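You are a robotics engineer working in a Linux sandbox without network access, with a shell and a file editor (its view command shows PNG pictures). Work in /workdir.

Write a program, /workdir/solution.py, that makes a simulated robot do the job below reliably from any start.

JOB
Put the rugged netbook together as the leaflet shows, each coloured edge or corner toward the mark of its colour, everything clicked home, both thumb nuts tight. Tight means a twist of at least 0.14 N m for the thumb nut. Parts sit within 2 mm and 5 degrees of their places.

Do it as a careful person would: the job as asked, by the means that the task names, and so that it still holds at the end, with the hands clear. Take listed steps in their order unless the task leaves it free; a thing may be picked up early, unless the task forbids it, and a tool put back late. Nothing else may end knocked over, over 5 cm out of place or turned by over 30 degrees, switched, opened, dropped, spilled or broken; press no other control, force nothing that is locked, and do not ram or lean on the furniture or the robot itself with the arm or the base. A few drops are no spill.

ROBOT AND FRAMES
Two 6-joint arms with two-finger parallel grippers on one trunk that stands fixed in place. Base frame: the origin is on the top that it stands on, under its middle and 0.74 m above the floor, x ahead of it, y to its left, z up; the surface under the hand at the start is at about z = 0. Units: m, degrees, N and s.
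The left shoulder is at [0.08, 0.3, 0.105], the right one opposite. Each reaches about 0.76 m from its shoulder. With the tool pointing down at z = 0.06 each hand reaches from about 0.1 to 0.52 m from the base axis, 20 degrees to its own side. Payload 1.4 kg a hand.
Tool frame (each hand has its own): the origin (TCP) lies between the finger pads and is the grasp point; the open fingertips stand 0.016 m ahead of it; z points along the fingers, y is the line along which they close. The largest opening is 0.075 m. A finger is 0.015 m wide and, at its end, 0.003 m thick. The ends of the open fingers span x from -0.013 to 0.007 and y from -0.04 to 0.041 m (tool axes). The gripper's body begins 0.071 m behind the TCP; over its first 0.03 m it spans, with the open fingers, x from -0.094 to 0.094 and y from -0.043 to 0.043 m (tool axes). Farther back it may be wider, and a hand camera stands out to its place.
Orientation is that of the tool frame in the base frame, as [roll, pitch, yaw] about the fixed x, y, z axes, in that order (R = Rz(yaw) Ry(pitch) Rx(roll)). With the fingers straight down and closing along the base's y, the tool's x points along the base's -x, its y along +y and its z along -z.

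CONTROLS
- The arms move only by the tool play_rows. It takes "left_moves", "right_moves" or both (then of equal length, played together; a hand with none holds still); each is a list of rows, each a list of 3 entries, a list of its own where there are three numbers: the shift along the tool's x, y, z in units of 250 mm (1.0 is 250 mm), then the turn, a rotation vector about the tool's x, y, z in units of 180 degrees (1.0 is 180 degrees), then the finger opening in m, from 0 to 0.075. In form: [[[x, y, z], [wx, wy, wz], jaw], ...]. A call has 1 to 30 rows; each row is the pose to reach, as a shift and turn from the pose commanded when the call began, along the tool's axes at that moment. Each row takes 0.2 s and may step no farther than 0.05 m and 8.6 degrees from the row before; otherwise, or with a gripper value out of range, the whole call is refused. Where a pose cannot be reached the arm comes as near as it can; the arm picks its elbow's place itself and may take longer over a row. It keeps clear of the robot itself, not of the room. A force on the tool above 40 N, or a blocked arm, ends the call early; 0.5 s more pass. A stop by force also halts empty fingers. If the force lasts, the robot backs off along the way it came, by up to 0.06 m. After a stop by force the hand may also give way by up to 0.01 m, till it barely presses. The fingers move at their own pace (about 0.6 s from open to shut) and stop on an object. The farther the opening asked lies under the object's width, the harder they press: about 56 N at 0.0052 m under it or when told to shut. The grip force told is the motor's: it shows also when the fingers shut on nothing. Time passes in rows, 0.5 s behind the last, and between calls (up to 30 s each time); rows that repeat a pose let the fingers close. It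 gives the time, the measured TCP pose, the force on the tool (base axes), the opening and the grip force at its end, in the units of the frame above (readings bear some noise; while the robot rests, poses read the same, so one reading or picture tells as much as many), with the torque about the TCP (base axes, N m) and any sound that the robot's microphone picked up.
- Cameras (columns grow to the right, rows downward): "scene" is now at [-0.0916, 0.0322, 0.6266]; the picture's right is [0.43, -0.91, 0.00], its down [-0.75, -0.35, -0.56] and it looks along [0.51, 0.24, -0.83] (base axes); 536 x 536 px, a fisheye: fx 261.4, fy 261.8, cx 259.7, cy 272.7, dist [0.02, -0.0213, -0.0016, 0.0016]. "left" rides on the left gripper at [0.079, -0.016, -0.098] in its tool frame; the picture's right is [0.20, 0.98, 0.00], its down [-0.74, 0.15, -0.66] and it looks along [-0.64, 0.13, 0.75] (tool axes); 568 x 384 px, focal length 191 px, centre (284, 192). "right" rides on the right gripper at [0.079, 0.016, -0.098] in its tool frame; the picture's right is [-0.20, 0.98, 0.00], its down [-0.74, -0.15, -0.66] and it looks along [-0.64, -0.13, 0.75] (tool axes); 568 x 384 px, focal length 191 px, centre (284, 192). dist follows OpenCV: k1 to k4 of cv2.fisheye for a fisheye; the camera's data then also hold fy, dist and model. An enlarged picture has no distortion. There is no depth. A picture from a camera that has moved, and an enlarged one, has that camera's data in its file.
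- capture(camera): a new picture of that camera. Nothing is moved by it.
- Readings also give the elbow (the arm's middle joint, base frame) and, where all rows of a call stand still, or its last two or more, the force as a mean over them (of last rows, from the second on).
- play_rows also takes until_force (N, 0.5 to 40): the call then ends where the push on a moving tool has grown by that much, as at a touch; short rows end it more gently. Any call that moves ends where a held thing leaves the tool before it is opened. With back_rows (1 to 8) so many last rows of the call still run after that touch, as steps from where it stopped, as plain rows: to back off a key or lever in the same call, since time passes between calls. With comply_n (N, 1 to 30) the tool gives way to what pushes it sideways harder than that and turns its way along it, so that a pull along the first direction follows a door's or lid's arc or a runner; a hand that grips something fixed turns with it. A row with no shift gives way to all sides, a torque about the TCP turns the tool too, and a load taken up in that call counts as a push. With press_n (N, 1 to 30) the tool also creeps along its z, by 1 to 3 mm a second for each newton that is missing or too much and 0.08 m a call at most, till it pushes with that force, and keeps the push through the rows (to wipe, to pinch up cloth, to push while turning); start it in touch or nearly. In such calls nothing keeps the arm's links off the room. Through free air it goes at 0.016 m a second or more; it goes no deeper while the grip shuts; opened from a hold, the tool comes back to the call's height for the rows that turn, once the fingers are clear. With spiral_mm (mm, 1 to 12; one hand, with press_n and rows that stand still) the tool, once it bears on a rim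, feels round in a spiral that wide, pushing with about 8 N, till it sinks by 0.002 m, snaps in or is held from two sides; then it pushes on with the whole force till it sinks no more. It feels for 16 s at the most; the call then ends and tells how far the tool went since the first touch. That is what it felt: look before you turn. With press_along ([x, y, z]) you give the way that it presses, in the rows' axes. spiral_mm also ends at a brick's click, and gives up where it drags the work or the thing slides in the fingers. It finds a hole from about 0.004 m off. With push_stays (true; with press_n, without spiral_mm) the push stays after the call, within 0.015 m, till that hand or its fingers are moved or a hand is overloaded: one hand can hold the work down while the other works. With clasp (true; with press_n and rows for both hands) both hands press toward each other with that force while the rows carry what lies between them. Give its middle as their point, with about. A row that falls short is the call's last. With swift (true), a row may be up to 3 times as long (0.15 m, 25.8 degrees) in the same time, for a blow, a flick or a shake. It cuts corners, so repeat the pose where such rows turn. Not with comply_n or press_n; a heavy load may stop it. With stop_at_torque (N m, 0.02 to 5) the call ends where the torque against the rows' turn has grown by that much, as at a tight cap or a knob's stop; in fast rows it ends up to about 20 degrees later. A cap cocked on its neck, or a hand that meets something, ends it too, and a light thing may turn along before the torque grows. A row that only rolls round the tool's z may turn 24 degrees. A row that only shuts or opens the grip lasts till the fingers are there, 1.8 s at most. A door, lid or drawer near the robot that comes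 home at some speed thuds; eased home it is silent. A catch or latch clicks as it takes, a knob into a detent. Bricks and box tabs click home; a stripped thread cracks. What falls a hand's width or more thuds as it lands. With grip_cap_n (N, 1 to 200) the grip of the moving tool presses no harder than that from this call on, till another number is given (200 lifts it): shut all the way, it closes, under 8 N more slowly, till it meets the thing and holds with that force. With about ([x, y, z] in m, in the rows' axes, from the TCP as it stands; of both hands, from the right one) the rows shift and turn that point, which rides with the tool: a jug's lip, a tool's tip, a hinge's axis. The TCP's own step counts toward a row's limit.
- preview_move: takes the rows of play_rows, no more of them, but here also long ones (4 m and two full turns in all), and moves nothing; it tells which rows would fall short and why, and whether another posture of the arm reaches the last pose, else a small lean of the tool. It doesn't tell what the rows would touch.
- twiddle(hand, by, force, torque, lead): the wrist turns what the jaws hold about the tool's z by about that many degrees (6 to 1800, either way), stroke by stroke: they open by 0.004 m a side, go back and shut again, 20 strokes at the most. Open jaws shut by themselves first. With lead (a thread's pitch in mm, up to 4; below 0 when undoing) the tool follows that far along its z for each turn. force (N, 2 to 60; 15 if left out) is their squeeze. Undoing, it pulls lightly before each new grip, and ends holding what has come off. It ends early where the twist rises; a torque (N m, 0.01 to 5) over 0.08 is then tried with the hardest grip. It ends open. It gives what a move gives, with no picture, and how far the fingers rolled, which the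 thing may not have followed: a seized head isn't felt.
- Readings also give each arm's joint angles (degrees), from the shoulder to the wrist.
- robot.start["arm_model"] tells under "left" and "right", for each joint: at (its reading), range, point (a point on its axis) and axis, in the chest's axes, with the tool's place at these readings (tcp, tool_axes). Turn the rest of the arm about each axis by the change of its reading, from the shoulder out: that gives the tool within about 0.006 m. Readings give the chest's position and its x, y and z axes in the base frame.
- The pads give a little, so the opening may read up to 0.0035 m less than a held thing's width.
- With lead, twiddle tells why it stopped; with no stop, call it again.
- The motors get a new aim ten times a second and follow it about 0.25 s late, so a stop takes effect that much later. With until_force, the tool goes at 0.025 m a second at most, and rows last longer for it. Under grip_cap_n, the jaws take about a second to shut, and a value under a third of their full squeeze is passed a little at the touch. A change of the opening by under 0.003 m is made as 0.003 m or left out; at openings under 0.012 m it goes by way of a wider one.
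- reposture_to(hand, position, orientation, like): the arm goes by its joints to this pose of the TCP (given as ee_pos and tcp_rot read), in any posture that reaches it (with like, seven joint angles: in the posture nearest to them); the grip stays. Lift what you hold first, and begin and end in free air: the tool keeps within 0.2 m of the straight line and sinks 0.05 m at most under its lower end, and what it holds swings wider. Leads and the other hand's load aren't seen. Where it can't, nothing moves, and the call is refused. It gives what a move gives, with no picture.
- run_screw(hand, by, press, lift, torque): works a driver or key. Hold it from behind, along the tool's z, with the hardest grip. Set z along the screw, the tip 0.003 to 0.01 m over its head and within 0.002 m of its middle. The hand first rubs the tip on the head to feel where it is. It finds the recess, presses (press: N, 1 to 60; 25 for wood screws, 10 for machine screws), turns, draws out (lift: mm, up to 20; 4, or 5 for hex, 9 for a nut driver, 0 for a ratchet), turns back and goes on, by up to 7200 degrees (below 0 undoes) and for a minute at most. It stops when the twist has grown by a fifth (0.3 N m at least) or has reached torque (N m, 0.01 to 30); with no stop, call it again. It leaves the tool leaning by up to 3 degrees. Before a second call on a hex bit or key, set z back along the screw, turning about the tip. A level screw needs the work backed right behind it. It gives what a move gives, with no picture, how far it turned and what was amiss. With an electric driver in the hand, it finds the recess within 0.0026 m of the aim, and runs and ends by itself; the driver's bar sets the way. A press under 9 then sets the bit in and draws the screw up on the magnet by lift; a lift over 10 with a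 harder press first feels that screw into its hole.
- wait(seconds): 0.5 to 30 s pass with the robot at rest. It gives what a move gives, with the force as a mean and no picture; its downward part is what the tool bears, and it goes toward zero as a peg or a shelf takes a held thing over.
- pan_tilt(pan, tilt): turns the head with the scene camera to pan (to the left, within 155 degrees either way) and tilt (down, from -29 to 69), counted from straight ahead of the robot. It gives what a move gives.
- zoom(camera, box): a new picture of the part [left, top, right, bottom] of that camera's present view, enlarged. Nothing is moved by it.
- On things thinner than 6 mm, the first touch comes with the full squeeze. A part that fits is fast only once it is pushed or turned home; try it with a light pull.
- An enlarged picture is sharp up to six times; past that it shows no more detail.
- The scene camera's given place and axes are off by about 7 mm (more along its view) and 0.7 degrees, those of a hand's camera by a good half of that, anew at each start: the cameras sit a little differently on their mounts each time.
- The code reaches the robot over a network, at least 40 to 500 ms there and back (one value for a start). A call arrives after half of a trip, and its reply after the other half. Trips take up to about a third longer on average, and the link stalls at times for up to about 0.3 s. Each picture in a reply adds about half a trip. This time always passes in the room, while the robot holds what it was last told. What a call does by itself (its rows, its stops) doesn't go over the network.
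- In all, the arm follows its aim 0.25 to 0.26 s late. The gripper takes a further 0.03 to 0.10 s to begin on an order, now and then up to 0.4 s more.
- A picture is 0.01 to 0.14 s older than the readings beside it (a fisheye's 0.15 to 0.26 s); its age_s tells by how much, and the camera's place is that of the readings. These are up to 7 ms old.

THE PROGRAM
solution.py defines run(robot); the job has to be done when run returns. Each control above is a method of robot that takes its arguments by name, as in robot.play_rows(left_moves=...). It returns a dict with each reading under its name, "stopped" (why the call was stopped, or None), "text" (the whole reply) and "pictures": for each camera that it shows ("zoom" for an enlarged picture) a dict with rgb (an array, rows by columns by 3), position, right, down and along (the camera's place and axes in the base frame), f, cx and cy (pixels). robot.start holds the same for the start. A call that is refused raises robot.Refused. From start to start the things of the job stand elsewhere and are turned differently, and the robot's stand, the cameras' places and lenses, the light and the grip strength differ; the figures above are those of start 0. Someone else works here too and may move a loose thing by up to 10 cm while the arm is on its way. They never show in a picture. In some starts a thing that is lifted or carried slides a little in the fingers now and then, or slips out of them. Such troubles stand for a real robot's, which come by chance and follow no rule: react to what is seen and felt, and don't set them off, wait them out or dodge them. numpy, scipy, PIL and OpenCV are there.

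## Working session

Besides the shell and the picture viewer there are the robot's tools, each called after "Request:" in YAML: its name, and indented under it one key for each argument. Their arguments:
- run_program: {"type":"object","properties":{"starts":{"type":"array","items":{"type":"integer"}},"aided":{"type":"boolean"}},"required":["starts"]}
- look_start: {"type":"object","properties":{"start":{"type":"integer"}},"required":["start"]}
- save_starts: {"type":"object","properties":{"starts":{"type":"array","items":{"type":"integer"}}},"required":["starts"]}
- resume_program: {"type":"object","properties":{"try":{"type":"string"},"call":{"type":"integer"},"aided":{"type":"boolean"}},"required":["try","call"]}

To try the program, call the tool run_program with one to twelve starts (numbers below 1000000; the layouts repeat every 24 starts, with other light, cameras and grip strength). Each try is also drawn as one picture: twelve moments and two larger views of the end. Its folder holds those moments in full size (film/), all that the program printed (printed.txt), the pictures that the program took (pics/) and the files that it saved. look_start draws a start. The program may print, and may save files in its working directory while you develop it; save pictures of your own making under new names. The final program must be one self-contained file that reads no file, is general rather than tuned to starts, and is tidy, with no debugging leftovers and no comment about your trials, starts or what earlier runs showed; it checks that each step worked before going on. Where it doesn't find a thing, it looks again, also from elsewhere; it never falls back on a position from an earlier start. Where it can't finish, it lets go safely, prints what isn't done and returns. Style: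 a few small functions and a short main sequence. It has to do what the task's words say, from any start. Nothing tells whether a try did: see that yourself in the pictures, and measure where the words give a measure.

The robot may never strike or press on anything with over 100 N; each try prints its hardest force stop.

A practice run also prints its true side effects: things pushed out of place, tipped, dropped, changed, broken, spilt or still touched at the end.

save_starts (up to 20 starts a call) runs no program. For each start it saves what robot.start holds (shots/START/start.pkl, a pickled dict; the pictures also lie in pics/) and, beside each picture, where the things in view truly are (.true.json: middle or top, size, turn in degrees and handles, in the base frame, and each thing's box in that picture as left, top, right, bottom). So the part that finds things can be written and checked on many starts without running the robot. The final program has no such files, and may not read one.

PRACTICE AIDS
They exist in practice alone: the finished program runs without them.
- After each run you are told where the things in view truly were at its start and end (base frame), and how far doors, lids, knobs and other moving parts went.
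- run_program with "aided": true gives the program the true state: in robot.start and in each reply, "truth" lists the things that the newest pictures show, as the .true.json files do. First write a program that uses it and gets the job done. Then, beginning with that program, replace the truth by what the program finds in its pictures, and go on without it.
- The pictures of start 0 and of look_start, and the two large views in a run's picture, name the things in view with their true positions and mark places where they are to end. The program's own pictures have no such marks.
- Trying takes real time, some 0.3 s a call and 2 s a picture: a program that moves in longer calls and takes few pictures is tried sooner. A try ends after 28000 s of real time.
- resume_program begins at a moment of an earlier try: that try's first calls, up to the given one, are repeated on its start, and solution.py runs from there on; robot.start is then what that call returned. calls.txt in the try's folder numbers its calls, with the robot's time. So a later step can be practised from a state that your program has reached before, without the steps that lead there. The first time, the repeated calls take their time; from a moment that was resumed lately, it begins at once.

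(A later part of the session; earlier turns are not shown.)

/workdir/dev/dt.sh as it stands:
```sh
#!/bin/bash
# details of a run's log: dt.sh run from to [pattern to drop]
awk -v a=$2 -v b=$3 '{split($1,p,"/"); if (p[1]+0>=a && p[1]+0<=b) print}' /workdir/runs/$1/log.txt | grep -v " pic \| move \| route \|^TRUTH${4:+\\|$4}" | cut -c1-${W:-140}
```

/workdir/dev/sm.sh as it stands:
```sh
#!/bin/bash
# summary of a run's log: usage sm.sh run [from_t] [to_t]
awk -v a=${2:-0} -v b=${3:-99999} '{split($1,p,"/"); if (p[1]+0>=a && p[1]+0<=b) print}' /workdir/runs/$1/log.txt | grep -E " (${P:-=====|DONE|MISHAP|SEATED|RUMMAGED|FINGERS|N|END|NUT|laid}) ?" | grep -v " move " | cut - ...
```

Request:
run_program:
  starts: [14,4,5,7]
  aided: true

```text
start 14: the program ran to its end; ended at 2972 s after 1276 calls; force stops 0; side effects: none; picture: runs/026_start14/film.png
truly, at the start (base frame, m): processor middle [0.213, -0.083, 0.014], turned 0.0 degrees; blower fan middle [0.491, 0.292, 0.006], turned -18.0 degrees; copper heat sink middle [0.653, -0.133, 0.003], turned 4.0 degrees; slim disk middle [0.469, 0.199, 0.005], turned 4.0 degrees; charging inlet middle [0.093, 0.079, 0.006], turned -78.0 degrees; speaker middle [0.392, -0.339, 0.006], turned -52.0 degrees; speaker middle [0.457, -0.09, 0.006], turned -107.0 degrees; service cover middle [0.188, 0.513, 0.006], turned 65.0 degrees; spring clip middle [0.229, -0.268, 0.014], turned -30.0 degrees; blue memory board middle [0.28, -0.103, 0.014], turned -90.0 degrees; blue memory board middle [0.281, -0.208, 0.014], turned -90.0 degrees; wireless card middle [0.213, -0.153, 0.014], turned -90.0 degrees; coin cell middle [0.214, -0.213, 0.014], turned -90.0 degrees; thumb nut middle [0.474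, -0.216, 0.005], turned -72.0 degrees; thumb nut middle [0.308, -0.355, 0.005], turned 146.0 degrees; netbook battery middle [0.47, 0.596, 0.01], turned 16.0 degrees
truly, at the end (base frame, m): service cover middle [0.288, 0.15, 0.044], turned -91.0 degrees; thumb nut middle [0.22, 0.114, 0.045], turned -56.0 degrees; thumb nut middle [0.357, 0.114, 0.045], turned 30.0 degrees; netbook battery middle [0.397, 0.15, 0.03], turned -90.0 degrees; rubber foot middle [0.406, 0.013, 0.045], turned -119.0 degrees; rubber foot middle [0.222, 0.013, 0.045], turned 1.0 degrees
the fingers didn't close on the heat sink as they should
the right arm was stopped: stopped in row 3 (right hand): the held thing left the tool; the commanded pose is now the measured one
the left arm was stopped: stopped in row 5 (left hand): the held thing left the tool; the commanded pose is now the measured one
The netbook is put together.

start 4: the program ran to its end; ended at 3821 s after 1637 calls; force stops 0; side effects: none; picture: runs/026_start4/film.png
truly, at the start (base frame, m): processor middle [0.245, -0.161, 0.014], turned 2.0 degrees; blower fan middle [0.682, 0.312, 0.006], turned -2.0 degrees; copper heat sink middle [0.542, -0.376, 0.003], turned -24.0 degrees; slim disk middle [0.49, 0.111, 0.005], turned 7.0 degrees; charging inlet middle [0.412, 0.233, 0.006], turned 70.0 degrees; speaker middle [0.555, -0.256, 0.006], turned 176.0 degrees; speaker middle [0.125, -0.021, 0.006], turned -54.0 degrees; service cover middle [0.244, 0.459, 0.006], turned 82.0 degrees; spring clip middle [0.266, -0.346, 0.014], turned -28.0 degrees; blue memory board middle [0.313, -0.179, 0.014], turned -88.0 degrees; blue memory board middle [0.316, -0.284, 0.014], turned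 -88.0 degrees; wireless card middle [0.247, -0.231, 0.014], turned -88.0 degrees; coin cell middle [0.249, -0.291, 0.014], turned -88.0 degrees; thumb nut middle [0.545, -0.395, 0.005], turned 23.0 degrees; thumb nut middle [0.381, -0.419, 0.005], turned -93.0 degrees; netbook battery middle [0.533, 0.512, 0.01], turned 86.0 degrees
truly, at the end (base frame, m): service cover middle [0.29, 0.05, 0.044], turned -90.0 degrees; thumb nut middle [0.221, 0.014, 0.045], turned -91.0 degrees; thumb nut middle [0.358, 0.014, 0.045], turned 115.0 degrees; netbook battery middle [0.397, 0.05, 0.03], turned -90.0 degrees; rubber foot middle [0.223, 0.187, 0.045], turned -98.0 degrees; rubber foot middle [0.407, -0.087, 0.045], turned 0.0 degrees; rubber foot middle [0.223, -0.087, 0.045], turned -104.0 degrees; parts board middle [0.323, -0.244, 0.006], turned -88.0 degrees
the clip doesn't go into its seat
the clip doesn't go into its seat
the coin cell doesn't lie in its seat
the fingers didn't close on the coin cell as they should
the left arm was stopped: stopped in row 9 (left hand): the held thing left the tool; the commanded pose is now the measured one
the battery doesn't go into its seat
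The netbook is put together.

start 5: the program ran to its end; ended at 1408 s after 643 calls; force stops 0; side effects: none; picture: runs/026_start5/film.png
truly, at the start (base frame, m): processor middle [0.187, -0.136, 0.014], turned 16.0 degrees; blower fan middle [0.475, 0.298, 0.006], turned -56.0 degrees; copper heat sink middle [0.347, -0.089, 0.007], turned -170.0 degrees; slim disk middle [0.479, 0.17, 0.005], turned -25.0 degrees; charging inlet middle [0.482, -0.152, 0.006], turned -1.0 degrees; speaker middle [0.482, -0.037, 0.006], turned 179.0 degrees; speaker middle [0.66, -0.229, 0.006], turned -144.0 degrees; service cover middle [0.257, 0.456, 0.006], turned 90.0 degrees; spring clip middle [0.253, -0.309, 0.014], turned -14.0 degrees; blue memory board middle [0.257, -0.136, 0.014], turned -74.0 degrees; blue memory board middle [0.286, -0.237, 0.014], turned -74.0 degrees; wireless card middle [0.207, -0.203, 0.014], turned -74.0 degrees; coin cell middle [0.223, -0.261, 0.014], turned -74.0 degrees; thumb nut middle [0.506, 0.091, 0.005], turned 54.0 degrees; thumb nut middle [0.473, 0.043, 0.005], turned 156.0 degrees; netbook battery middle [0.43, 0.451, 0.01], turned -93.0 degrees
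truly, at the end (base frame, m): blower fan middle [0.308, 0.229, 0.029], turned -90.0 degrees; copper heat sink middle [0.319, 0.204, 0.029], turned -90.0 degrees; slim disk middle [0.479, 0.17, 0.005], turned -25.0 degrees; speaker middle [0.482, -0.037, 0.006], turned 179.0 degrees; speaker middle [0.66, -0.229, 0.006], turned -144.0 degrees; service cover middle [0.257, 0.456, 0.006], turned 90.0 degrees; spring clip middle [0.334, 0.166, 0.035], turned 90.0 degrees; blue memory board middle [0.257, -0.128, 0.014], turned -75.0 degrees; blue memory board middle [0.283, -0.229, 0.014], turned -76.0 degrees; wireless card middle [0.205, -0.193, 0.014], turned -75.0 degrees; thumb nut middle [0.506, 0.091, 0.005], turned 54.0 degrees; thumb nut middle [0.473, 0.043, 0.005], turned 156.0 degrees; netbook battery middle [0.43, 0.451, 0.01], turned -93.0 degrees; rubber foot middle [0.522, 0.388, 0.007], turned 90.0 degrees; rubber foot middle [0.647, 0.436, 0.007], turned 87.0 degrees; rubber foot middle [0.473, 0.59, 0.007], turned -90.0 degrees
the fingers didn't close on the fan as they should
the fingers didn't close on the fan as they should
the clip doesn't go into its seat
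the fingers didn't close on the coin cell as they should
no way is found to bring the coin cell to its seat
the fingers didn't close on the coin cell as they should
the fingers didn't close on the coin cell as they should
the fingers didn't close on the coin cell as they should
the fingers didn't close on the coin cell as they should
the fingers didn't close on the coin cell as they should
the fingers didn't close on the coin cell as they should
the fingers didn't close on the coin cell as they should
the fingers didn't close on the coin cell as they should
Not fitted: coin cell, wireless card, memory, memory, speaker, speaker, inlet, disk, cover, nut, nut, battery, foot, foot, foot, foot

start 7: the program ran to its end; ended at 1364 s after 477 calls; force stops 0; side effects: none; picture: runs/026_start7/film.png
truly, at the start (base frame, m): processor middle [0.166, -0.014, 0.014], turned 3.0 degrees; blower fan middle [0.43, 0.301, 0.006], turned 2.0 degrees; copper heat sink middle [0.316, -0.269, 0.006], turned -80.0 degrees; slim disk middle [0.42, 0.211, 0.005], turned 3.0 degrees; charging inlet middle [0.414, 0.094, 0.006], turned 59.0 degrees; speaker middle [0.41, -0.011, 0.006], turned 80.0 degrees; speaker middle [0.494, -0.082, 0.006], turned 132.0 degrees; service cover middle [0.062, 0.517, 0.006], turned 8.0 degrees; spring clip middle [0.19, -0.198, 0.014], turned -28.0 degrees; blue memory board middle [0.234, -0.031, 0.014], turned -87.0 degrees; blue memory board middle [0.239, -0.136, 0.014], turned -87.0 degrees; wireless card middle [0.17, -0.084, 0.014], turned -87.0 degrees; coin cell middle [0.173, -0.144, 0.014], turned -87.0 degrees; thumb nut middle [0.469, -0.197, 0.005], turned 91.0 degrees; thumb nut middle [0.4, -0.097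, 0.005], turned -33.0 degrees; netbook battery middle [0.361, 0.549, 0.01], turned -98.0 degrees
truly, at the end (base frame, m): blower fan middle [0.258, 0.278, 0.029], turned -90.0 degrees; copper heat sink middle [0.269, 0.253, 0.029], turned -90.0 degrees; slim disk middle [0.42, 0.211, 0.005], turned 3.0 degrees; charging inlet middle [0.414, 0.094, 0.006], turned 59.0 degrees; speaker middle [0.41, -0.011, 0.006], turned 80.0 degrees; speaker middle [0.494, -0.082, 0.006], turned 132.0 degrees; service cover middle [0.062, 0.517, 0.006], turned 8.0 degrees; spring clip middle [0.284, 0.216, 0.035], turned 90.0 degrees; blue memory board middle [0.237, 0.204, 0.027], turned -89.0 degrees; blue memory board middle [0.193, 0.204, 0.027], turned -90.0 degrees; wireless card middle [0.212, 0.28, 0.027], turned -90.0 degrees; coin cell middle [0.277, 0.167, 0.027], turned -1.0 degrees; thumb nut middle [0.469, -0.197, 0.005], turned 91.0 degrees; thumb nut middle [0.4, -0.097, 0.005], turned -33.0 degrees; netbook battery middle [0.361, 0.549, 0.01], turned -98.0 degrees; rubber foot middle [0.481, 0.481, 0.007], turned 100.0 degrees
the fingers didn't close on the coin cell as they should
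no way is found to bring the speaker to its seat
no way is found to bring the speaker to its seat
no way is found to bring the speaker to its seat
no way is found to bring the speaker to its seat
no way is found to bring the speaker to its seat
no way is found to bring the speaker to its seat
no way is found to bring the speaker to its seat
no way is found to bring the speaker to its seat
no way is found to bring the speaker to its seat
no way is found to bring the speaker to its seat
Not fitted: speaker, speaker, inlet, disk, cover, nut, nut, battery, foot, foot, foot, foot
```

```bash
cd /workdir; for s in 5 7; do echo "--- $s"; P="=====|DONE|MISHAP|SEATED|RUMMAGED|PREPARED|END|NUT|laid|sweep|gripped|direct" dev/sm.sh 026_start$s 0 1150| grep -v " pic " | cut -c1-130; done
```

```text
--- 5
135/229 PREPARED []
135/230 direct fan 40 62 3.81
135/230 ===== fan left 50.00 strain 1.67 2.14 lean 0.00
196/275 gripped [ 0.09 -0.53  7.17 -0.44 -0.75  0.11] 48.70 50.00 51.00
196/275 MISHAP the fingers didn't close on the fan as they should
208/293 direct fan 40 62 3.83
208/293 ===== fan left 50.00 strain 1.70 2.14 lean 0.00
233/313 gripped [ 1.11  0.09  7.12 -0.65 -0.98  0.04] 48.70 50.00 50.80
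233/313 MISHAP the fingers didn't close on the fan as they should
245/329 direct fan 40 62 4.78
245/329 ===== fan left 50.00 strain 1.55 3.23 lean 0.00
267/347 gripped [ 0.55 -0.46  1.18  0.32  0.5  -0.2 ] 49.00 50.00 50.90
289/378 SEATED 0 0.42 -0.29 7.00
294/385 DONE fan 19
294/386 direct processor 68 30 4.58
294/386 ===== processor left 35.00 strain 1.50 3.08 lean 0.00
323/409 gripped [-0.47 -1.48  0.05 -0.68 -0.41 -0.2 ] 33.90 35.00 51.10
353/457 SEATED 0 0.27 -0.02 2.70
357/467 DONE processor 18
357/468 direct heat sink 86 67 4.61
357/468 ===== heat sink left 40.20 strain 1.77 2.85 lean 5.00
381/488 gripped [-1.25  0.53  0.7   0.63  0.04  0.24] 38.90 40.20 50.90
408/527 SEATED 0 0.84 0.35 9.40
413/539 DONE heat sink 17
413/540 direct clip 56 72 15.35
413/548 ===== clip right 10.80 strain 1.66 1.47 lean 0.00
455/581 gripped [ 0.14  0.32  0.68 -0.18 -0.54 -0.  ] 9.90 10.80 51.00
477/617 laid [-1.18  1.11  0.39  0.07  0.55  0.07]
480/622 direct clip 82 72 3.85
480/622 ===== clip left 10.80 strain 1.43 2.42 lean 0.00
506/648 gripped [-1.45 -1.25  0.07 -0.02  0.23 -0.11] 9.90 10.80 50.90
536/709 SEATED 0 1.03 4.61 1.90
569/776 SEATED 1 1.75 0.93 0.90
603/843 SEATED 2 2.24 3.38 -0.10
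641/924 SEATED 3 2.01 3.00 -0.60
675/992 SEATED 4 1.63 2.90 -0.60
705/1053 SEATED 5 2.04 2.39 -1.10
718/1081 MISHAP the clip doesn't go into its seat
739/1114 laid [ 2.48  0.17  5.61 -0.36  0.07 -0.02]
752/1131 direct clip 76 72 3.89
752/1131 ===== clip left 10.80 strain 1.46 2.43 lean 0.00
773/1151 gripped [ 0.3  -2.    0.46  0.04 -0.56 -0.24] 9.90 10.80 50.90
806/1212 SEATED 0 0.95 4.57 1.90
838/1278 SEATED 1 1.52 0.97 0.90
864/1316 DONE clip 16
864/1316 direct coin cell 48 50 8.97
864/1316 ===== coin cell right 20.00 strain 2.18 6.79 lean 5.00
887/1338 gripped [-1.31 -1.04  0.78 -0.22  0.13 -0.23] 2.30 20.00 51.60
887/1338 MISHAP the fingers didn't close on the coin cell as they should
899/1355 direct coin cell 44 50 9.28
899/1355 ===== coin cell right 20.00 strain 2.49 6.79 lean 5.00
924/1382 RUMMAGED coin cell 0.90 [ 201.87 -190.19   11.31] -0.00 0.82
924/1384 direct coin cell 2 50 None
924/1397 direct coin cell 0 50 None
924/1397 MISHAP no way is found to bring the coin cell to its seat
969/1439 RUMMAGED coin cell 0.84 [ 205.48 -189.05   12.26] 0.00 1.66
994/1465 RUMMAGED coin cell 0.86 [ 227.53 -255.46   -5.07] -0.01 1.54
1044/1519 RUMMAGED coin cell 0.00 [363.77 319.85  -0.39] 0.00 0.36
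1068/1543 RUMMAGED coin cell 0.00 [202.64 265.71   0.19] -0.00 0.06
1095/1574 RUMMAGED coin cell 0.91 [320.63  80.49  29.71] -0.18 18.21
1095/1575 direct coin cell 60 50 7.63
1095/1575 ===== coin cell left 20.00 strain 2.76 4.88 lean 0.00
1124/1596 gripped [-0.73  0.91 -0.98 -0.17  0.12 -0.27] 0.00 20.00 39.30
1124/1596 MISHAP the fingers didn't close on the coin cell as they should
1139/1614 direct coin cell 56 50 6.68
1139/1614 ===== coin cell left 20.00 strain 2.52 4.16 lean 10.00
--- 7
175/268 sweep 0.14 0.56 ['cover']
188/280 sweep 0.60 0.49 ['cover']
204/297 sweep 0.60 -0.07 ['cover']
218/311 sweep 0.14 -0.40 ['cover']
243/334 sweep 0.40 0.56 ['cover']
257/351 sweep 0.22 0.36 []
257/351 PREPARED []
257/352 direct fan 44 54 3.83
257/352 ===== fan left 50.00 strain 1.45 2.37 lean 0.00
277/368 gripped [ 1.03 -0.78  0.91 -0.63 -0.14  0.12] 49.00 50.00 60.50
302/403 SEATED 0 0.65 0.84 7.00
306/411 DONE fan 19
306/412 direct processor 58 28 4.85
306/412 ===== processor left 35.00 strain 1.66 3.19 lean 0.00
329/431 gripped [-1.35  2.19 -0.27 -0.11 -0.13 -0.26] 33.90 35.00 60.30
356/478 SEATED 0 0.20 0.99 2.70
360/486 DONE processor 18
360/487 direct heat sink 55 64 None
360/496 ===== heat sink right 40.20 strain 1.66 1.50 lean 0.00
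407/538 gripped [-0.11  0.22  1.41 -0.21  0.3   0.13] 38.90 40.20 60.40
432/568 laid [-0.62 -1.59 -2.87 -0.79  0.04  0.1 ]
436/572 direct heat sink 45 64 14.20
436/587 ===== heat sink right 40.20 strain 5.58 8.62 lean 30.00
470/619 gripped [ 1.67  0.1   1.18  0.22 -0.17 -0.29] 38.90 40.20 59.60
495/660 SEATED 0 0.29 -0.63 9.40
515/682 DONE heat sink 17
515/683 direct clip 48 60 8.16
515/683 ===== clip left 65.80 strain 3.58 4.58 lean 20.00
536/706 gripped [ 2.26  0.41 -0.35  0.75 -0.05 -0.21] 64.40 65.80 60.00
561/756 SEATED 0 0.69 0.29 1.90
571/775 DONE clip 16
571/776 direct coin cell 72 50 6.19
571/776 ===== coin cell left 20.00 strain 1.91 4.28 lean 10.00
592/795 gripped [ 2.41 -1.42  4.36  0.53  0.07 -0.2 ] 0.00 20.00 43.20
592/795 MISHAP the fingers didn't close on the coin cell as they should
604/819 direct coin cell 74 50 6.17
604/819 ===== coin cell left 20.00 strain 1.89 4.28 lean 10.00
628/838 gripped [-0.87 -0.16  0.17  0.48  0.97 -0.03] 18.30 20.00 60.20
649/879 SEATED 0 0.34 0.16 -0.75
670/910 DONE coin cell 15
670/910 direct wireless card 54 13 6.65
670/910 ===== wireless card left 30.00 strain 1.97 4.68 lean 10.00
691/931 gripped [-2.01 -2.23  0.7  -0.66 -0.29 -0.53] 28.70 30.00 60.20
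719/989 SEATED 0 0.79 0.28 0.70
737/1011 DONE wireless card 14
737/1011 direct memory 73 30 4.36
737/1011 direct memory 59 30 5.67
737/1011 ===== memory left 29.90 strain 1.46 2.89 lean 0.00
758/1033 gripped [ 1.53 -0.25 -0.15  0.21 -0.92 -0.12] 28.70 29.90 60.10
778/1076 SEATED 0 0.98 0.26 0.50
802/1109 DONE memory 13
802/1110 direct memory 59 18 6.55
802/1110 ===== memory left 67.80 strain 2.56 3.99 lean 5.00
826/1131 gripped [-2.09  3.71  0.32  0.62 -0.3  -0.05] 66.40 67.80 59.90
848/1174 SEATED 0 0.41 0.14 1.50
870/1206 DONE memory 12
870/1206 direct speaker 80 12 None
870/1212 direct speaker 50 12 None
870/1221 direct speaker 258 12 None
870/1232 direct speaker 184 12 None
870/1245 MISHAP no way is found to bring the speaker to its seat
923/1316 RUMMAGED speaker 1.43 [413.51  -3.76  -2.52] 80.43 2.13
923/1316 direct speaker 50 12 None
923/1324 direct speaker 76 12 None
923/1331 direct speaker 186 12 None
923/1348 direct speaker 256 12 None
923/1361 MISHAP no way is found to bring the speaker to its seat
973/1424 RUMMAGED speaker 1.40 [498.67 -76.3   -1.72] 132.07 1.02
973/1424 direct speaker 76 12 None
973/1434 direct speaker 44 12 None
973/1445 direct speaker 256 12 None
973/1457 direct speaker 178 12 None
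973/1480 MISHAP no way is found to bring the speaker to its seat
1023/1543 RUMMAGED speaker 1.43 [413.7   -4.02  -2.46] 80.39 2.17
1023/1543 direct speaker 44 12 None
1023/1558 direct speaker 72 12 None
1023/1567 direct speaker 178 12 None
1023/1587 direct speaker 252 12 None
1023/1601 MISHAP no way is found to bring the speaker to its seat
1074/1669 RUMMAGED speaker 1.40 [498.34 -76.18  -1.76] 132.14 0.87
1074/1669 direct speaker 72 12 None
1074/1677 direct speaker 40 12 None
1074/1687 direct speaker 252 12 None
1074/1702 direct speaker 178 12 None
1074/1725 MISHAP no way is found to bring the speaker to its seat
1124/1789 RUMMAGED speaker 1.43 [413.68  -3.84  -2.54] 80.44 2.11
1124/1789 direct speaker 40 12 None
1124/1802 direct speaker 76 12 None
1124/1815 direct speaker 182 12 None
1124/1847 direct speaker 256 12 None
1124/1868 MISHAP no way is found to bring the speaker to its seat
```

```bash
cd /workdir && for s in 14 4; do echo "--- $s"; P="=====|MISHAP|SEATED|RUMMAGED|PREPARED|END|NUT|laid|sweep" dev/sm.sh 026_start$s | grep -v " pic " | sed 's/strain //; s/===== /= /; s/SEATED/S/' | cut -c1-100 | awk '{ if ($2=="=") printf "\n%s", $0; else printf " | %s", $0 } END {print ""}' | sed 's/| [0-9]*\/[0-9]* S/| S/g'; done
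```

```text
--- 14
 | 130/213 PREPARED []
130/214 = fan left 50.00 1.66 2.12 lean 0.00 | S 0 0.25 0.70 7.00
223/303 = processor left 35.00 1.49 3.10 lean 0.00 | S 0 1.56 3.45 2.20 | S 1 0.87 1.63 2.20
299/441 = heat sink right 12.90 8.08 6.02 lean 25.00 | 368/495 MISHAP the fingers didn't close on the heat sink as they should
385/542 = heat sink right 12.90 11.19 7.38 lean 30.00
433/600 = heat sink right 12.90 13.00 7.34 lean 35.00 | 513/691 laid [-7.4  -1.94  1.78  0.26  2.69  0.59]
516/719 = heat sink right 60.40 5.17 3.52 lean 20.00 | 570/771 MISHAP the right arm was stopped: stopped in row 3 (right hand): the held thing left the too | 601/863 RUMMAGED heat sink 1.38 [ 365.43 -425.3     1.04] -177.66 1.77
601/886 = heat sink right 40.20 2.77 1.45 lean 0.00 | 673/959 laid [ 0.96  0.5   1.45 -0.15  0.27  0.19]
676/964 = heat sink left 40.20 1.42 2.98 lean 0.00 | S 0 0.77 -0.92 9.40
733/1040 = clip right 10.80 2.28 1.60 lean 5.00 | 794/1121 laid [-0.08  0.79  4.81 -0.16 -0.08  0.05]
797/1124 = clip left 10.80 1.44 2.44 lean 0.00 | S 0 0.76 0.60 1.90
856/1208 = coin cell right 20.00 2.16 5.25 lean 10.00 | S 0 3.10 -1.97 0.25 | S 1 1.43 -0.30 -0.25
973/1366 = wireless card left 30.00 2.89 3.47 lean 5.00 | S 0 0.33 -0.29 0.70
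1035/1443 = memory left 67.80 1.92 2.92 lean 5.00 | S 0 0.14 0.20 1.50
1086/1502 = memory right 29.90 2.72 4.38 lean 15.00 | S 0 1.20 0.59 1.00
1177/1607 = speaker right 56.00 1.42 1.60 lean 0.00 | 1231/1655 laid [-0.22  1.01  2.82 -0.07  0.29  0.25]
1234/1659 = speaker left 56.00 1.61 2.70 lean 0.00 | S 0 0.45 -0.18 8.00
1293/1725 = speaker right 15.80 1.64 2.15 lean 5.00 | S 0 0.76 -0.93 8.00
1365/1840 = inlet right 15.70 3.36 2.10 lean 0.00 | 1431/1892 laid [-0.63 -0.99  2.38  0.29  0.36  0.26]
1435/1895 = inlet right 13.60 1.89 3.07 lean 10.00 | S 0 0.46 3.01 4.70
1517/1982 = disk left 54.00 2.00 2.29 lean 0.00 | S 0 0.38 0.56 4.70
1571/2047 = cover left 13.00 1.49 1.36 lean 0.00 | S 0 1.36 1.40 10.00
1629/2099 = nut right 19.60 1.86 2.98 lean 10.00 | S 0 1.04 3.76 4.00 | S 1 0.54 0.28 4.00 | 1736/2209 NUT False 0.73 4.56 | 1910/2592 NUT False 0.76 1.18 | 1966/2681 MISHAP the left arm was stopped: stopped in row 5 (left hand): the held thing left the too | 1996/2714 NUT False 0.46 1.34 | 2111/2940 NUT True 0.56 0.15
2111/2940 = nut right 19.60 1.47 1.74 lean 0.00 | S 0 1.29 0.65 4.00 | 2191/3042 NUT False 0.71 3.96 | 2372/3340 NUT False 1.05 0.90 | 2538/3604 NUT True 0.59 -0.05
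2538/3605 = battery left 47.40 3.30 4.01 lean 15.00 | S 0 1.84 1.60 12.80
2626/3741 = foot left 18.00 1.49 3.63 lean 0.00 | S 0 0.92 -0.08 3.10 | S 1 1.16 0.16 3.10 | S 2 1.27 -0.26 3.10 | S 3 1.32 0.30 3.10
2803/4140 = foot left 18.00 2.04 1.83 lean 0.00 | S 0 1.12 -0.23 3.10
2850/4232 = foot left 18.00 4.30 3.58 lean 15.00 | S 0 1.03 -0.05 3.10
2896/4323 = foot left 18.00 4.91 6.16 lean 20.00 | S 0 1.05 1.50 3.10 | 2972/4443 END 0
--- 4
 | 141/232 PREPARED []
141/264 = fan left 50.00 16.06 12.65 lean 40.00 | 239/351 laid [-0.83 -1.61 -0.01 -0.46  0.03  0.16]
243/356 = fan left 50.00 1.70 2.34 lean 5.00
260/374 = fan left 50.00 1.89 3.16 lean 0.00 | S 0 0.23 -0.04 7.00
319/442 = processor left 35.00 3.77 4.07 lean 15.00 | S 0 0.81 1.62 2.70
413/581 = heat sink right 40.20 4.02 3.76 lean 20.00 | 489/660 laid [ 1.53 -0.47 -0.73  0.2   0.27  0.12]
493/665 = heat sink right 60.40 2.25 4.44 lean 5.00 | S 0 1.04 1.19 9.40
587/791 = clip right 10.80 1.57 5.59 lean 0.00 | S 0 0.29 1.14 1.90 | S 1 0.17 0.94 1.90 | S 2 0.41 1.69 1.40 | S 3 1.70 2.97 1.40 | S 4 1.33 0.16 -0.60 | S 5 0.36 0.53 -1.10 | 831/1250 MISHAP the clip doesn't go into its seat | 856/1296 laid [-1.94  1.54 -2.94  0.33  1.1   0.09]
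867/1315 = clip right 10.80 1.56 5.63 lean 0.00 | S 0 0.49 0.36 1.90 | S 1 1.82 2.27 1.40 | S 2 1.02 0.62 -0.60 | S 3 1.60 0.13 -0.60 | S 4 0.85 -0.25 -1.10 | S 5 0.17 -0.25 -1.60 | 1070/1643 MISHAP the clip doesn't go into its seat | 1096/1677 laid [-2.93  1.06 -2.95  0.43  1.4  -0.01]
1107/1693 = clip right 65.80 2.41 6.03 lean 10.00 | S 0 0.81 -0.89 1.90
1174/1776 = coin cell right 20.00 1.82 4.99 lean 0.00 | S 0 2.07 0.13 -0.25 | S 1 0.56 -0.62 -0.25 | 1304/1934 MISHAP the coin cell doesn't lie in its seat
1322/1956 = coin cell right 20.00 4.83 4.22 lean 10.00 | 1352/1978 MISHAP the fingers didn't close on the coin cell as they should
1402/2023 = wireless card right 30.00 2.61 4.83 lean 10.00 | S 0 0.40 0.53 0.70
1498/2106 = memory right 29.90 1.41 2.93 lean 0.00 | S 0 0.55 1.09 1.50
1576/2177 = memory right 29.90 1.52 2.81 lean 0.00 | S 0 0.53 1.08 1.50
1645/2256 = speaker left 15.80 2.03 3.05 lean 5.00 | S 0 0.32 -0.83 8.00
1708/2334 = speaker right 15.80 2.83 3.07 lean 15.00 | S 0 0.76 -0.09 8.00
1777/2416 = inlet left 13.60 2.24 1.42 lean 0.00 | 1838/2468 laid [ 1.02 -0.63 -0.02 -0.06  0.53 -0.16]
1841/2471 = inlet right 13.60 1.42 2.95 lean 0.00 | S 0 0.19 1.33 4.70
1906/2549 = disk left 54.00 3.57 3.52 lean 10.00 | S 0 0.46 1.70 4.70
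1974/2637 = cover left 13.00 1.51 1.41 lean 0.00 | S 0 1.06 1.00 10.00
2030/2715 = nut right 19.60 1.43 1.66 lean 0.00 | S 0 1.24 0.40 4.00 | 2117/2821 NUT False 0.17 4.37 | 2300/3148 NUT False 1.22 1.06 | 2349/3205 MISHAP the left arm was stopped: stopped in row 9 (left hand): the held thing left the too | 2377/3228 NUT False 0.33 1.20 | 2472/3377 NUT True 0.75 0.33
2472/3378 = nut right 19.60 1.78 1.71 lean 5.00 | S 0 0.79 1.04 4.00 | 2555/3463 NUT False 1.15 4.40 | 2733/3883 NUT False 1.18 1.61 | 2870/4260 NUT True 0.88 0.10
2870/4260 = battery left 47.40 5.74 5.56 lean 25.00 | S 0 8.00 6.38 12.80 | S 1 7.49 5.99 12.80 | S 2 12.17 5.15 12.80 | S 3 14.14 4.53 12.80 | S 4 13.52 5.24 12.80 | S 5 13.18 5.36 12.80 | 3117/4757 MISHAP the battery doesn't go into its seat | 3141/4783 laid [ 0.83  0.35  1.03  0.57  0.48 -0.06]
3155/4803 = battery left 47.40 3.42 2.86 lean 0.00 | S 0 1.43 2.89 12.80
3260/4937 = foot left 18.00 1.43 2.59 lean 0.00 | S 0 1.30 -1.69 3.10
3318/5049 = foot left 18.00 1.47 1.84 lean 0.00 | S 0 1.32 3.04 3.10 | S 1 1.82 -0.47 3.10 | S 2 2.48 -1.71 3.10 | S 3 1.26 0.68 3.10
3527/5438 = foot right 18.00 1.80 2.34 lean 0.00 | S 0 1.16 0.32 3.10 | S 1 1.16 0.45 3.10 | S 2 1.28 0.43 3.10 | S 3 1.23 0.51 3.10
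3713/5759 = foot left 18.00 1.95 9.08 lean 10.00 | S 0 1.26 -0.46 3.10 | 3821/5876 END 0
```

```bash
cd /workdir && W=170 dev/dt.sh 026_start14 2655 2805 " align \| register \| regauge \| misfit \| TRUE " | cut -c1-150; echo; grep -c "" runs/026_start14/log.txt; grep -h "REPLY" runs/026_start14/log.txt runs/026_start4/log.txt | grep -i heard | cut -c1-120
```

```text
2655/3768 trim 1.58 1.38
2657/3769 trim 1.38 1.17
2658/3771 trim 1.17 0.97
2660/3772 gripped [-0.22  4.22 -0.87  0.37  0.05 -0.02] 14.00 18.00 58.50
2682/3812 touch -0.89 depth 3.10
2682/3814 SEATED 0 0.92 -0.08 3.10
2685/3820 pressed 10.00 [-1.58, 0.45, 9.04] False [221.99 284.84  40.56]
2687/3825 pressed 15.00 [-1.08, 1.95, 15.15] False [222.07 284.87  40.26]
2688/3829 pressed 20.00 [-1.8, 1.44, 20.97] False [222.45 285.08  39.87]
2690/3833 pressed 25.00 [-0.58, 1.49, 24.68] False [221.87 285.19  39.08]
2691/3837 pressed 30.00 [-0.59, 0.54, 29.02] False [220.74 285.68  37.49]
2693/3841 pressed 35.00 [-2.03, 0.94, 34.1] False [220.09 285.8   36.69]
2694/3847 allowance [1.52 0.81]
2709/3883 touch -0.43 depth 3.10
2709/3885 SEATED 1 1.16 0.16 3.10
2712/3893 pressed 10.00 [0.15, -0.07, 7.8] False [222.13 285.25  40.16]
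2714/3898 pressed 15.00 [-1.32, 1.12, 15.03] False [222.23 285.08  39.67]
2715/3904 pressed 20.00 [-1.38, 1.01, 21.31] False [222.11 285.37  39.27]
2717/3909 pressed 25.00 [-1.42, 1.07, 24.62] False [221.74 285.37  38.38]
2718/3914 pressed 30.00 [-0.15, 1.03, 28.57] False [220.97 285.38  36.88]
2720/3920 pressed 35.00 [-1.8, 0.86, 33.97] False [219.99 285.49  35.88]
2721/3925 allowance [1.39 0.74]
2739/3965 touch -0.94 depth 3.10
2739/3967 SEATED 2 1.27 -0.26 3.10
2742/3975 pressed 10.00 [-0.87, 0.5, 7.68] False [222.02 284.64  39.94]
2743/3980 pressed 15.00 [-1.95, 1.35, 16.75] False [222.2  284.85  39.45]
2744/3986 pressed 20.00 [-1.8, 0.86, 21.14] False [222.11 284.98  38.75]
2746/3991 pressed 25.00 [-0.47, 0.23, 24.39] False [222.06 285.35  38.35]
2747/3997 pressed 30.00 [-0.62, 1.26, 28.59] False [221.04 285.25  36.66]
2749/4002 pressed 35.00 [-2.37, 1.38, 34.78] False [219.89 285.47  35.55]
2750/4008 allowance [0. 0.]
2771/4056 touch -0.33 depth 3.10
2771/4058 SEATED 3 1.32 0.30 3.10
2774/4064 pressed 10.00 [-0.44, -0.5, 6.54] False [222.15 285.41  40.07]
2775/4070 pressed 15.00 [-1.9, 0.76, 16.01] False [222.23 285.33  39.58]
2776/4074 pressed 20.00 [-0.84, 0.72, 20.44] False [222.33 285.33  39.48]
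2778/4079 pressed 25.00 [-2.09, 1.05, 24.4] False [221.68 285.25  37.79]
2779/4084 pressed 30.00 [-2.18, 1.06, 30.28] False [221.53 285.36  37.3 ]
2781/4089 pressed 35.00 [-2.4, 1.93, 33.65] False [220.01 285.37  36.11]
2786/4104 push left 2.15 47.04
2786/4106 askew 0.75 0.97 [ 0.19 -0.23  0.79  1.57  0.8   0.  ]
2786/4106 inspect foot 0.97 [ 0.19 -0.23  0.79  1.57  0.8   0.  ]
2786/4106 CHECK foot 0.30 1.29 1.76 True
2793/4117 pressed 10.00 [-1.42, -0.27, 9.07] False [222.11 283.81  51.11]
2795/4121 pressed 15.00 [-0.41, -0.89, 13.69] False [222.3  283.39  50.11]
2796/4125 pressed 20.00 [-1.16, 0.09, 18.26] False [222.6  282.9   49.92]
2797.8 REPLY {'heard': 'snap'}
2798/4129 pressed 25.00 [-1.78, 0.23, 23.88] True [222.2  283.1   48.93]
2799/4134 PUSHED 0.42 [ 1.24 -1.93 -0.04  0.45  0.16 -0.13] True
2803/4138 DONE foot 3
2803/4139 direct foot 10 38 8.58
2803/4139 direct foot 20 38 7.13
2803/4140 direct foot 34 38 3.88
2803/4140 ===== foot left 18.00 strain 2.04 1.83 lean 0.00

2345
850.8 REPLY {'heard': 'snap'}
968.1 REPLY {'heard': 'snap'}
1028.7 REPLY {'heard': 'snap'}
1081.5 REPLY {'heard': 'snap'}
1172.7 REPLY {'heard': 'snap'}
2621.5 REPLY {'heard': 'snap'}
2797.8 REPLY {'heard': 'snap'}
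2844.7 REPLY {'heard': 'snap'}
2891.7 REPLY {'heard': 'snap'}
2950.0 REPLY {'heard': 'snap'}
1168.5 REPLY {'heard': 'snap'}
1396.6 REPLY {'heard': 'snap'}
1491.0 REPLY {'heard': 'snap'}
1570.2 REPLY {'heard': 'snap'}
1639.7 REPLY {'heard': 'snap'}
3254.8 REPLY {'heard': 'snap'}
3312.6 REPLY {'heard': 'snap'}
3521.5 REPLY {'heard': 'snap'}
3707.7 REPLY {'heard': 'snap'}
3795.4 REPLY {'heard': 'snap'}
```

```bash
cd /workdir && W=170 dev/dt.sh 026_start4 600 720 " align \| register \| misfit " | cut -c1-130; W=170 dev/dt.sh 026_start4 1120 1175 " align \| register \| misfit " | cut -c1-130
```

```text
609/814 search clip 0.03 0.88
609/814 locate clip 0.96 [ 5.08 -2.73 -0.91  0.03 -0.1   1.61] [ 269.15 -344.09   11.09]
609 TRUE clip [ 266. -346.   14.] -28.0 tilt 0 [0.012, 0.015] mine [ 269.1 -344.1   11.1]
618/822 trim -1.09 -0.99
620/824 trim -0.99 -0.99
622/825 trim -0.99 -0.89
623/826 trim -0.89 -0.70
625/828 gripped [ 0.9   0.49  0.69  0.05 -0.29 -0.01] 9.70 10.80 54.20
636/849 regauge 0.95 [-0.18 -0.02  0.72 -0.    0.15 -0.03]
636 TRUE clip [334.  63.  56.] -90.0 tilt 1 [0.054, 0.058] mine [332.   64.8  54.5]
645/868 regauge 0.94 [-0.01  0.02  0.3  -0.01  0.44 -0.07]
645 TRUE clip [334.  66.  46.] -90.0 tilt 1 [0.044, 0.048] mine [331.4  67.9  44.7]
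659/893 touch -0.04 depth 1.90
659/895 regauge 0.90 [-0.16 -0.02  0.26 -0.    0.22 -0.03]
659 TRUE clip [334.  66.  38.] -90.0 tilt 1 [0.036, 0.04] mine [331.3  67.8  36.9]
659/895 SEATED 0 0.29 1.14 1.90
662/902 pressed 10.00 [0.35, 0.74, 10.7] False [333.87  65.88  32.95]
664/906 pressed 15.00 [-1.88, -1.68, 15.98] False [333.75  65.8   31.94]
665/911 pressed 20.00 [-2.44, -2.13, 21.47] False [333.64  65.26  30.64]
667/915 pressed 25.00 [-3.32, -2.9, 24.85] False [331.28  63.38  24.59]
668/919 pressed 25.90 [-3.4, -3.38, 27.22] False [331.27  63.64  23.98]
670/923 allowance [ 0.1  -0.31]
672/930 regauge 0.92 [-0.46 -0.03  0.48 -0.   -0.28 -0.06]
672 TRUE clip [333.  65.  46.] -90.0 tilt 1 [0.044, 0.048] mine [330.   66.6  45.3]
679/944 regauge 0.93 [ 0.15  0.09 -0.02 -0.    0.54 -0.03]
679 TRUE clip [334.  65.  45.] -90.0 tilt 1 [0.043, 0.046] mine [331.2  67.2  44.1]
690/961 touch -0.36 depth 1.90
690/963 regauge 0.95 [-0.12 -0.02  0.18 -0.    0.33  0.  ]
690 TRUE clip [334.  66.  37.] -90.0 tilt 1 [0.035, 0.039] mine [331.4  67.9  36.6]
690/963 SEATED 1 0.17 0.94 1.90
693/968 pressed 10.00 [1.42, 1.67, 13.11] False [332.97  66.21  32.98]
695/972 pressed 15.00 [1.7, 1.36, 18.83] False [333.01  65.9   32.08]
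696/977 pressed 20.00 [-1.64, -1.72, 22.01] False [332.98  65.05  30.58]
698/982 pressed 25.00 [-3.18, -3.55, 25.07] False [331.29  63.13  24.62]
700/985 pressed 25.89 [-3.27, -3.29, 27.23] False [332.1   62.88  24.12]
701/990 allowance [ 0.17 -0.51]
704/997 regauge 0.91 [-0.4  -0.04  0.41 -0.   -0.44 -0.06]
704 TRUE clip [333.  64.  47.] -90.0 tilt 1 [0.045, 0.049] mine [330.   66.6  46.7]
710/1007 regauge 0.92 [ 0.28  0.11 -0.1  -0.01  0.5  -0.01]
710 TRUE clip [335.  64.  44.] -90.0 tilt 1 [0.042, 0.046] mine [332.9  65.9  44.1]
720/1025 touch -0.02 depth 1.40
720/1027 regauge 0.96 [-0.18 -0.01  0.19 -0.    0.19  0.04]
720 TRUE clip [334.  66.  38.] -90.0 tilt 1 [0.036, 0.04] mine [331.2  68.3  37.8]
720/1027 SEATED 2 0.41 1.69 1.40
1126/1705 search clip 0.03 0.87
1126/1705 locate clip 0.96 [-0.61 -0.31  0.41  0.19 -0.11  0.55] [ 264.25 -341.92   12.11]
1126 TRUE clip [ 262. -345.   14.] -27.0 tilt 0 [0.012, 0.015] mine [ 264.2 -341.9   12.1]
1135/1712 gripped [ 0.9  -1.17 -0.03 -0.47  0.11 -0.35] 64.40 65.80 53.60
1147/1731 regauge 0.95 [ 0.04 -0.35  0.28  3.86 -0.19  0.23]
1147 TRUE clip [332.  68.  65.] 90.0 tilt 1 [0.063, 0.067] mine [329.8  69.4  63.6]
1156/1745 regauge 0.95 [ 0.09 -0.11  0.28 -1.74 -0.2   0.21]
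1156 TRUE clip [334.  67.  48.] 90.0 tilt 3 [0.045, 0.052] mine [332.1  69.1  47. ]
1162/1754 touch -1.17 depth 1.90
1162/1756 regauge 0.99 [ 0.05 -0.05  0.01 -0.28 -0.07  0.07]
1162 TRUE clip [334.  66.  37.] 90.0 tilt 2 [0.034, 0.04] mine [332.1  67.6  35. ]
1162/1756 SEATED 0 0.81 -0.89 1.90
1165/1761 pressed 10.00 [-1.93, -2.56, 11.76] False [334.9   69.14  31.71]
1167/1764 pressed 15.00 [-3.85, -4.41, 16.68] False [335.69  68.71  30.5 ]
1168.5 REPLY {'heard': 'snap'}
1168/1766 pressed 20.00 [-2.94, -2.94, 21.53] True [335.53  68.27  29.27]
1174/1775 push left 4.07 33.21
1174/1775 DONE clip 16
1174/1776 direct coin cell 42 52 6.80
1174/1776 ===== coin cell right 20.00 strain 1.82 4.99 lean 0.00
```

```bash
cd /workdir && W=170 dev/dt.sh 026_start5 506 610 " align \| register " | cut -c1-130; echo ...; W=170 dev/dt.sh 026_start5 800 865 " align \| register \| regauge" | cut -c1-130; grep " pic " runs/026_start5/log.txt | awk '{split($1,p,"/"); if (p[1]>500 && p[1]<1000) printf "%s:%s:%s ", p[1],$3,$4}'
```

```text
506/648 gripped [-1.45 -1.25  0.07 -0.02  0.23 -0.11] 9.90 10.80 50.90
514/664 regauge 0.71 [ 0.15  0.02  0.64 -0.   -0.37  0.07]
514 TRUE clip [332. 169.  54.] 90.0 tilt 1 [0.052, 0.055] mine [326.5 175.4  55.4]
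517/671 regauge 0.94 [ 0.27 -0.15 -0.33  0.    0.27  0.09]
517 TRUE clip [336. 165.  42.] 90.0 tilt 2 [0.039, 0.045] mine [329.8 171.4  43.2]
530/694 touch 2.74 depth 1.90
533/702 wiggled 2.78
535/705 pressed 6.00 [0.34, -0.66, 8.11] False [327.83 172.24  38.62]
536/707 eased 4.10
536/708 regauge 0.95 [-0.08 -0.    0.12  0.    0.93  0.04]
536 TRUE clip [336. 165.  39.] 90.0 tilt 1 [0.037, 0.041] mine [329.9 171.   40.2]
536/709 misfit [ 0.68  0.72  4.25 -0.14  1.48  0.19]
536/709 SEATED 0 1.03 4.61 1.90
539/714 pressed 10.00 [-1.03, 0.19, 10.26] False [328.39 171.41  38.39]
540/716 pressed 15.00 [-0.94, 0.51, 15.25] False [327.99 170.49  37.67]
542/719 pressed 20.00 [-1.68, 1.17, 20.79] False [327.87 170.46  36.95]
543/722 pressed 25.00 [-1.18, 0.42, 26.11] False [327.63 170.37  35.81]
545/725 pressed 30.00 [-1.11, 0.27, 27.95] False [325.5  171.61  30.42]
546/730 pressed 35.00 [-0.28, -0.13, 34.02] False [325.32 171.44  29.31]
548/733 allowance [-1.31  1.57]
550/738 regauge 0.90 [-0.09  0.06  1.78 -0.   -0.99  0.05]
550 TRUE clip [335. 165.  47.] 90.0 tilt 1 [0.045, 0.049] mine [329.6 171.4  48.4]
554/747 regauge 0.94 [ 0.04 -0.03  0.16  0.    0.67  0.05]
554 TRUE clip [334. 167.  42.] 90.0 tilt 2 [0.04, 0.045] mine [328.1 172.6  43.8]
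569/774 touch -0.39 depth 0.90
569/776 regauge 0.85 [-0.09 -0.08  0.07  0.    0.41  0.04]
569 TRUE clip [334. 167.  36.] 90.0 tilt 0 [0.034, 0.038] mine [328.  172.7  37.5]
569/776 misfit [-1.74 -0.01  0.52  0.09  1.66  0.03]
569/776 SEATED 1 1.75 0.93 0.90
572/781 pressed 10.00 [-1.19, -0.12, 10.2] False [326.85 173.24  34.83]
573/785 pressed 15.00 [-2.47, 1.03, 15.53] False [326.46 172.61  33.6 ]
575/787 pressed 20.00 [-1.36, -0.2, 19.91] False [326.52 172.68  32.99]
576.4 REPLY {'heard': 'snap'}
576/790 pressed 25.00 [-1.99, -0.11, 25.17] True [326.36 172.26  31.58]
577.8 REPLY {'heard': 'pop'}
578/793 allowance [-0.06  0.07]
580/798 regauge 0.83 [-0.69 -0.02  0.83  0.    0.03  0.04]
580 TRUE clip [333. 167.  44.] 90.0 tilt 1 [0.042, 0.046] mine [327.1 173.4  46.4]
585/810 regauge 0.92 [ 0.2  -0.01 -0.13  0.    0.66  0.01]
585 TRUE clip [336. 166.  42.] 90.0 tilt 3 [0.039, 0.045] mine [330.  172.4  44.5]
600/836 touch 1.74 depth -0.10
602/839 pressed 6.00 [-1.4, 0.73, 7.11] False [329.79 171.79  36.63]
603/841 eased 3.06
603/843 regauge 0.91 [ 0.2  -0.03 -0.2   0.    1.07 -0.02]
603 TRUE clip [337. 165.  39.] 90.0 tilt 0 [0.037, 0.04] mine [331.1 171.5  40.9]
603/843 misfit [ 0.84  2.05  2.91  0.38  1.86 -0.12]
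603/843 SEATED 2 2.24 3.38 -0.10
605/849 pressed 10.00 [-3.08, 0.89, 10.54] False [329.49 171.96  36.63]
607/852 pressed 15.00 [-1.97, 0.31, 15.94] False [329.28 171.63  35.92]
608/856 pressed 20.00 [-1.01, -0.29, 21.29] False [328.98 171.42  35.32]
610/859 pressed 25.00 [-2.0, 0.36, 25.56] False [328.64 171.52  33.97]
...
800/1200 touch 2.53 depth 1.90
804/1207 wiggled 2.57
805/1209 pressed 6.00 [-2.17, 0.98, 6.7] False [328.46 170.42  38.06]
806/1211 eased 3.89
806 TRUE clip [336. 166.  39.] 90.0 tilt 0 [0.037, 0.041] mine [329.8 171.4  40.2]
806/1212 misfit [-0.29 -0.86  4.2   0.06 -1.51 -0.17]
806/1212 SEATED 0 0.95 4.57 1.90
809/1216 pressed 10.00 [-2.4, 1.21, 9.85] False [328.81 170.83  38.27]
810/1220 pressed 15.00 [-2.21, 1.08, 15.43] False [328.87 170.54  37.67]
812/1223 pressed 20.00 [-0.48, 0.16, 21.19] False [328.65 170.12  37.16]
813/1226 pressed 25.00 [-0.55, 0.08, 26.01] False [328.04 170.28  35.7 ]
815/1229 pressed 30.00 [0.19, -0.22, 28.65] False [325.91 171.34  30.99]
816/1233 pressed 35.00 [-1.26, 0.72, 34.81] False [326.   170.95  29.37]
818/1236 allowance [-1.28  1.55]
820 TRUE clip [335. 166.  48.] 90.0 tilt 2 [0.045, 0.05] mine [329.1 171.8  49. ]
826 TRUE clip [334. 167.  44.] 90.0 tilt 2 [0.041, 0.046] mine [327.9 172.5  45. ]
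838/1276 touch -1.06 depth 0.90
838 TRUE clip [334. 167.  36.] 90.0 tilt 1 [0.034, 0.038] mine [328.1 172.4  37.5]
838/1278 misfit [ 1.51  0.07  0.5   0.06 -1.9  -0.05]
838/1278 SEATED 1 1.52 0.97 0.90
841/1282 pressed 10.00 [-2.31, 0.29, 9.98] False [327.67 171.41  34.1 ]
842/1285 pressed 15.00 [-2.94, 1.16, 16.24] False [327.25 171.02  33.1 ]
843.6 REPLY {'heard': 'snap'}
844/1287 pressed 20.00 [-1.37, -0.04, 20.57] True [327.05 170.39  32.18]
846.2 REPLY {'heard': 'pop'}
848/1295 push left 2.12 39.27
848/1296 inspect clip 0.94 [ 1.02 -0.15  1.47 -0.43 -1.74 -0.28]
848 TRUE clip [334. 166.  36.] 90.0 tilt 0 [0.035, 0.038] mine [328.5 172.1  37.5]
848/1297 misfit [ -1.02   0.15   3.47   2.72  -0.67 179.71]
848/1297 CHECK clip 1.11 3.91 1.79 True
856/1306 pressed 10.00 [-2.29, 0.81, 10.32] False [327.81 170.19  36.17]
858/1308 pressed 15.00 [-2.27, 1.47, 16.26] False [327.34 169.87  35.06]
859.0 REPLY {'heard': 'snap'}
859/1310 pressed 20.00 [-0.92, -0.09, 20.8] True [327.19 168.76  33.85]
860/1312 PUSHED 0.70 [ 0.46 -1.26 -0.01 -0.4   0.18 -0.51] True
864/1316 DONE clip 16
864/1316 direct coin cell 48 50 8.97
864/1316 ===== coin cell right 20.00 strain 2.18 6.79 lean 5.00
514:22:held 517:23:held 536:24:held 550:25:held 554:26:held 569:27:held 580:28:held 585:29:held 603:30:held 616:31:held 620:32:held 641:33:held 654:34:held 660:35:held 675:36:held 688:37:held 692:38:held 705:39:held 764:40:locate 781:41:held 787:42:held 806:43:held 820:44:held 826:45:held 838:46:held 848:47:inspect 878:48:locate 912:49:nofind 915:50:locate 924:51:noreg 924:52:rummage 969:53:rummage 994:54:noreg 994:55:rummage 
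```

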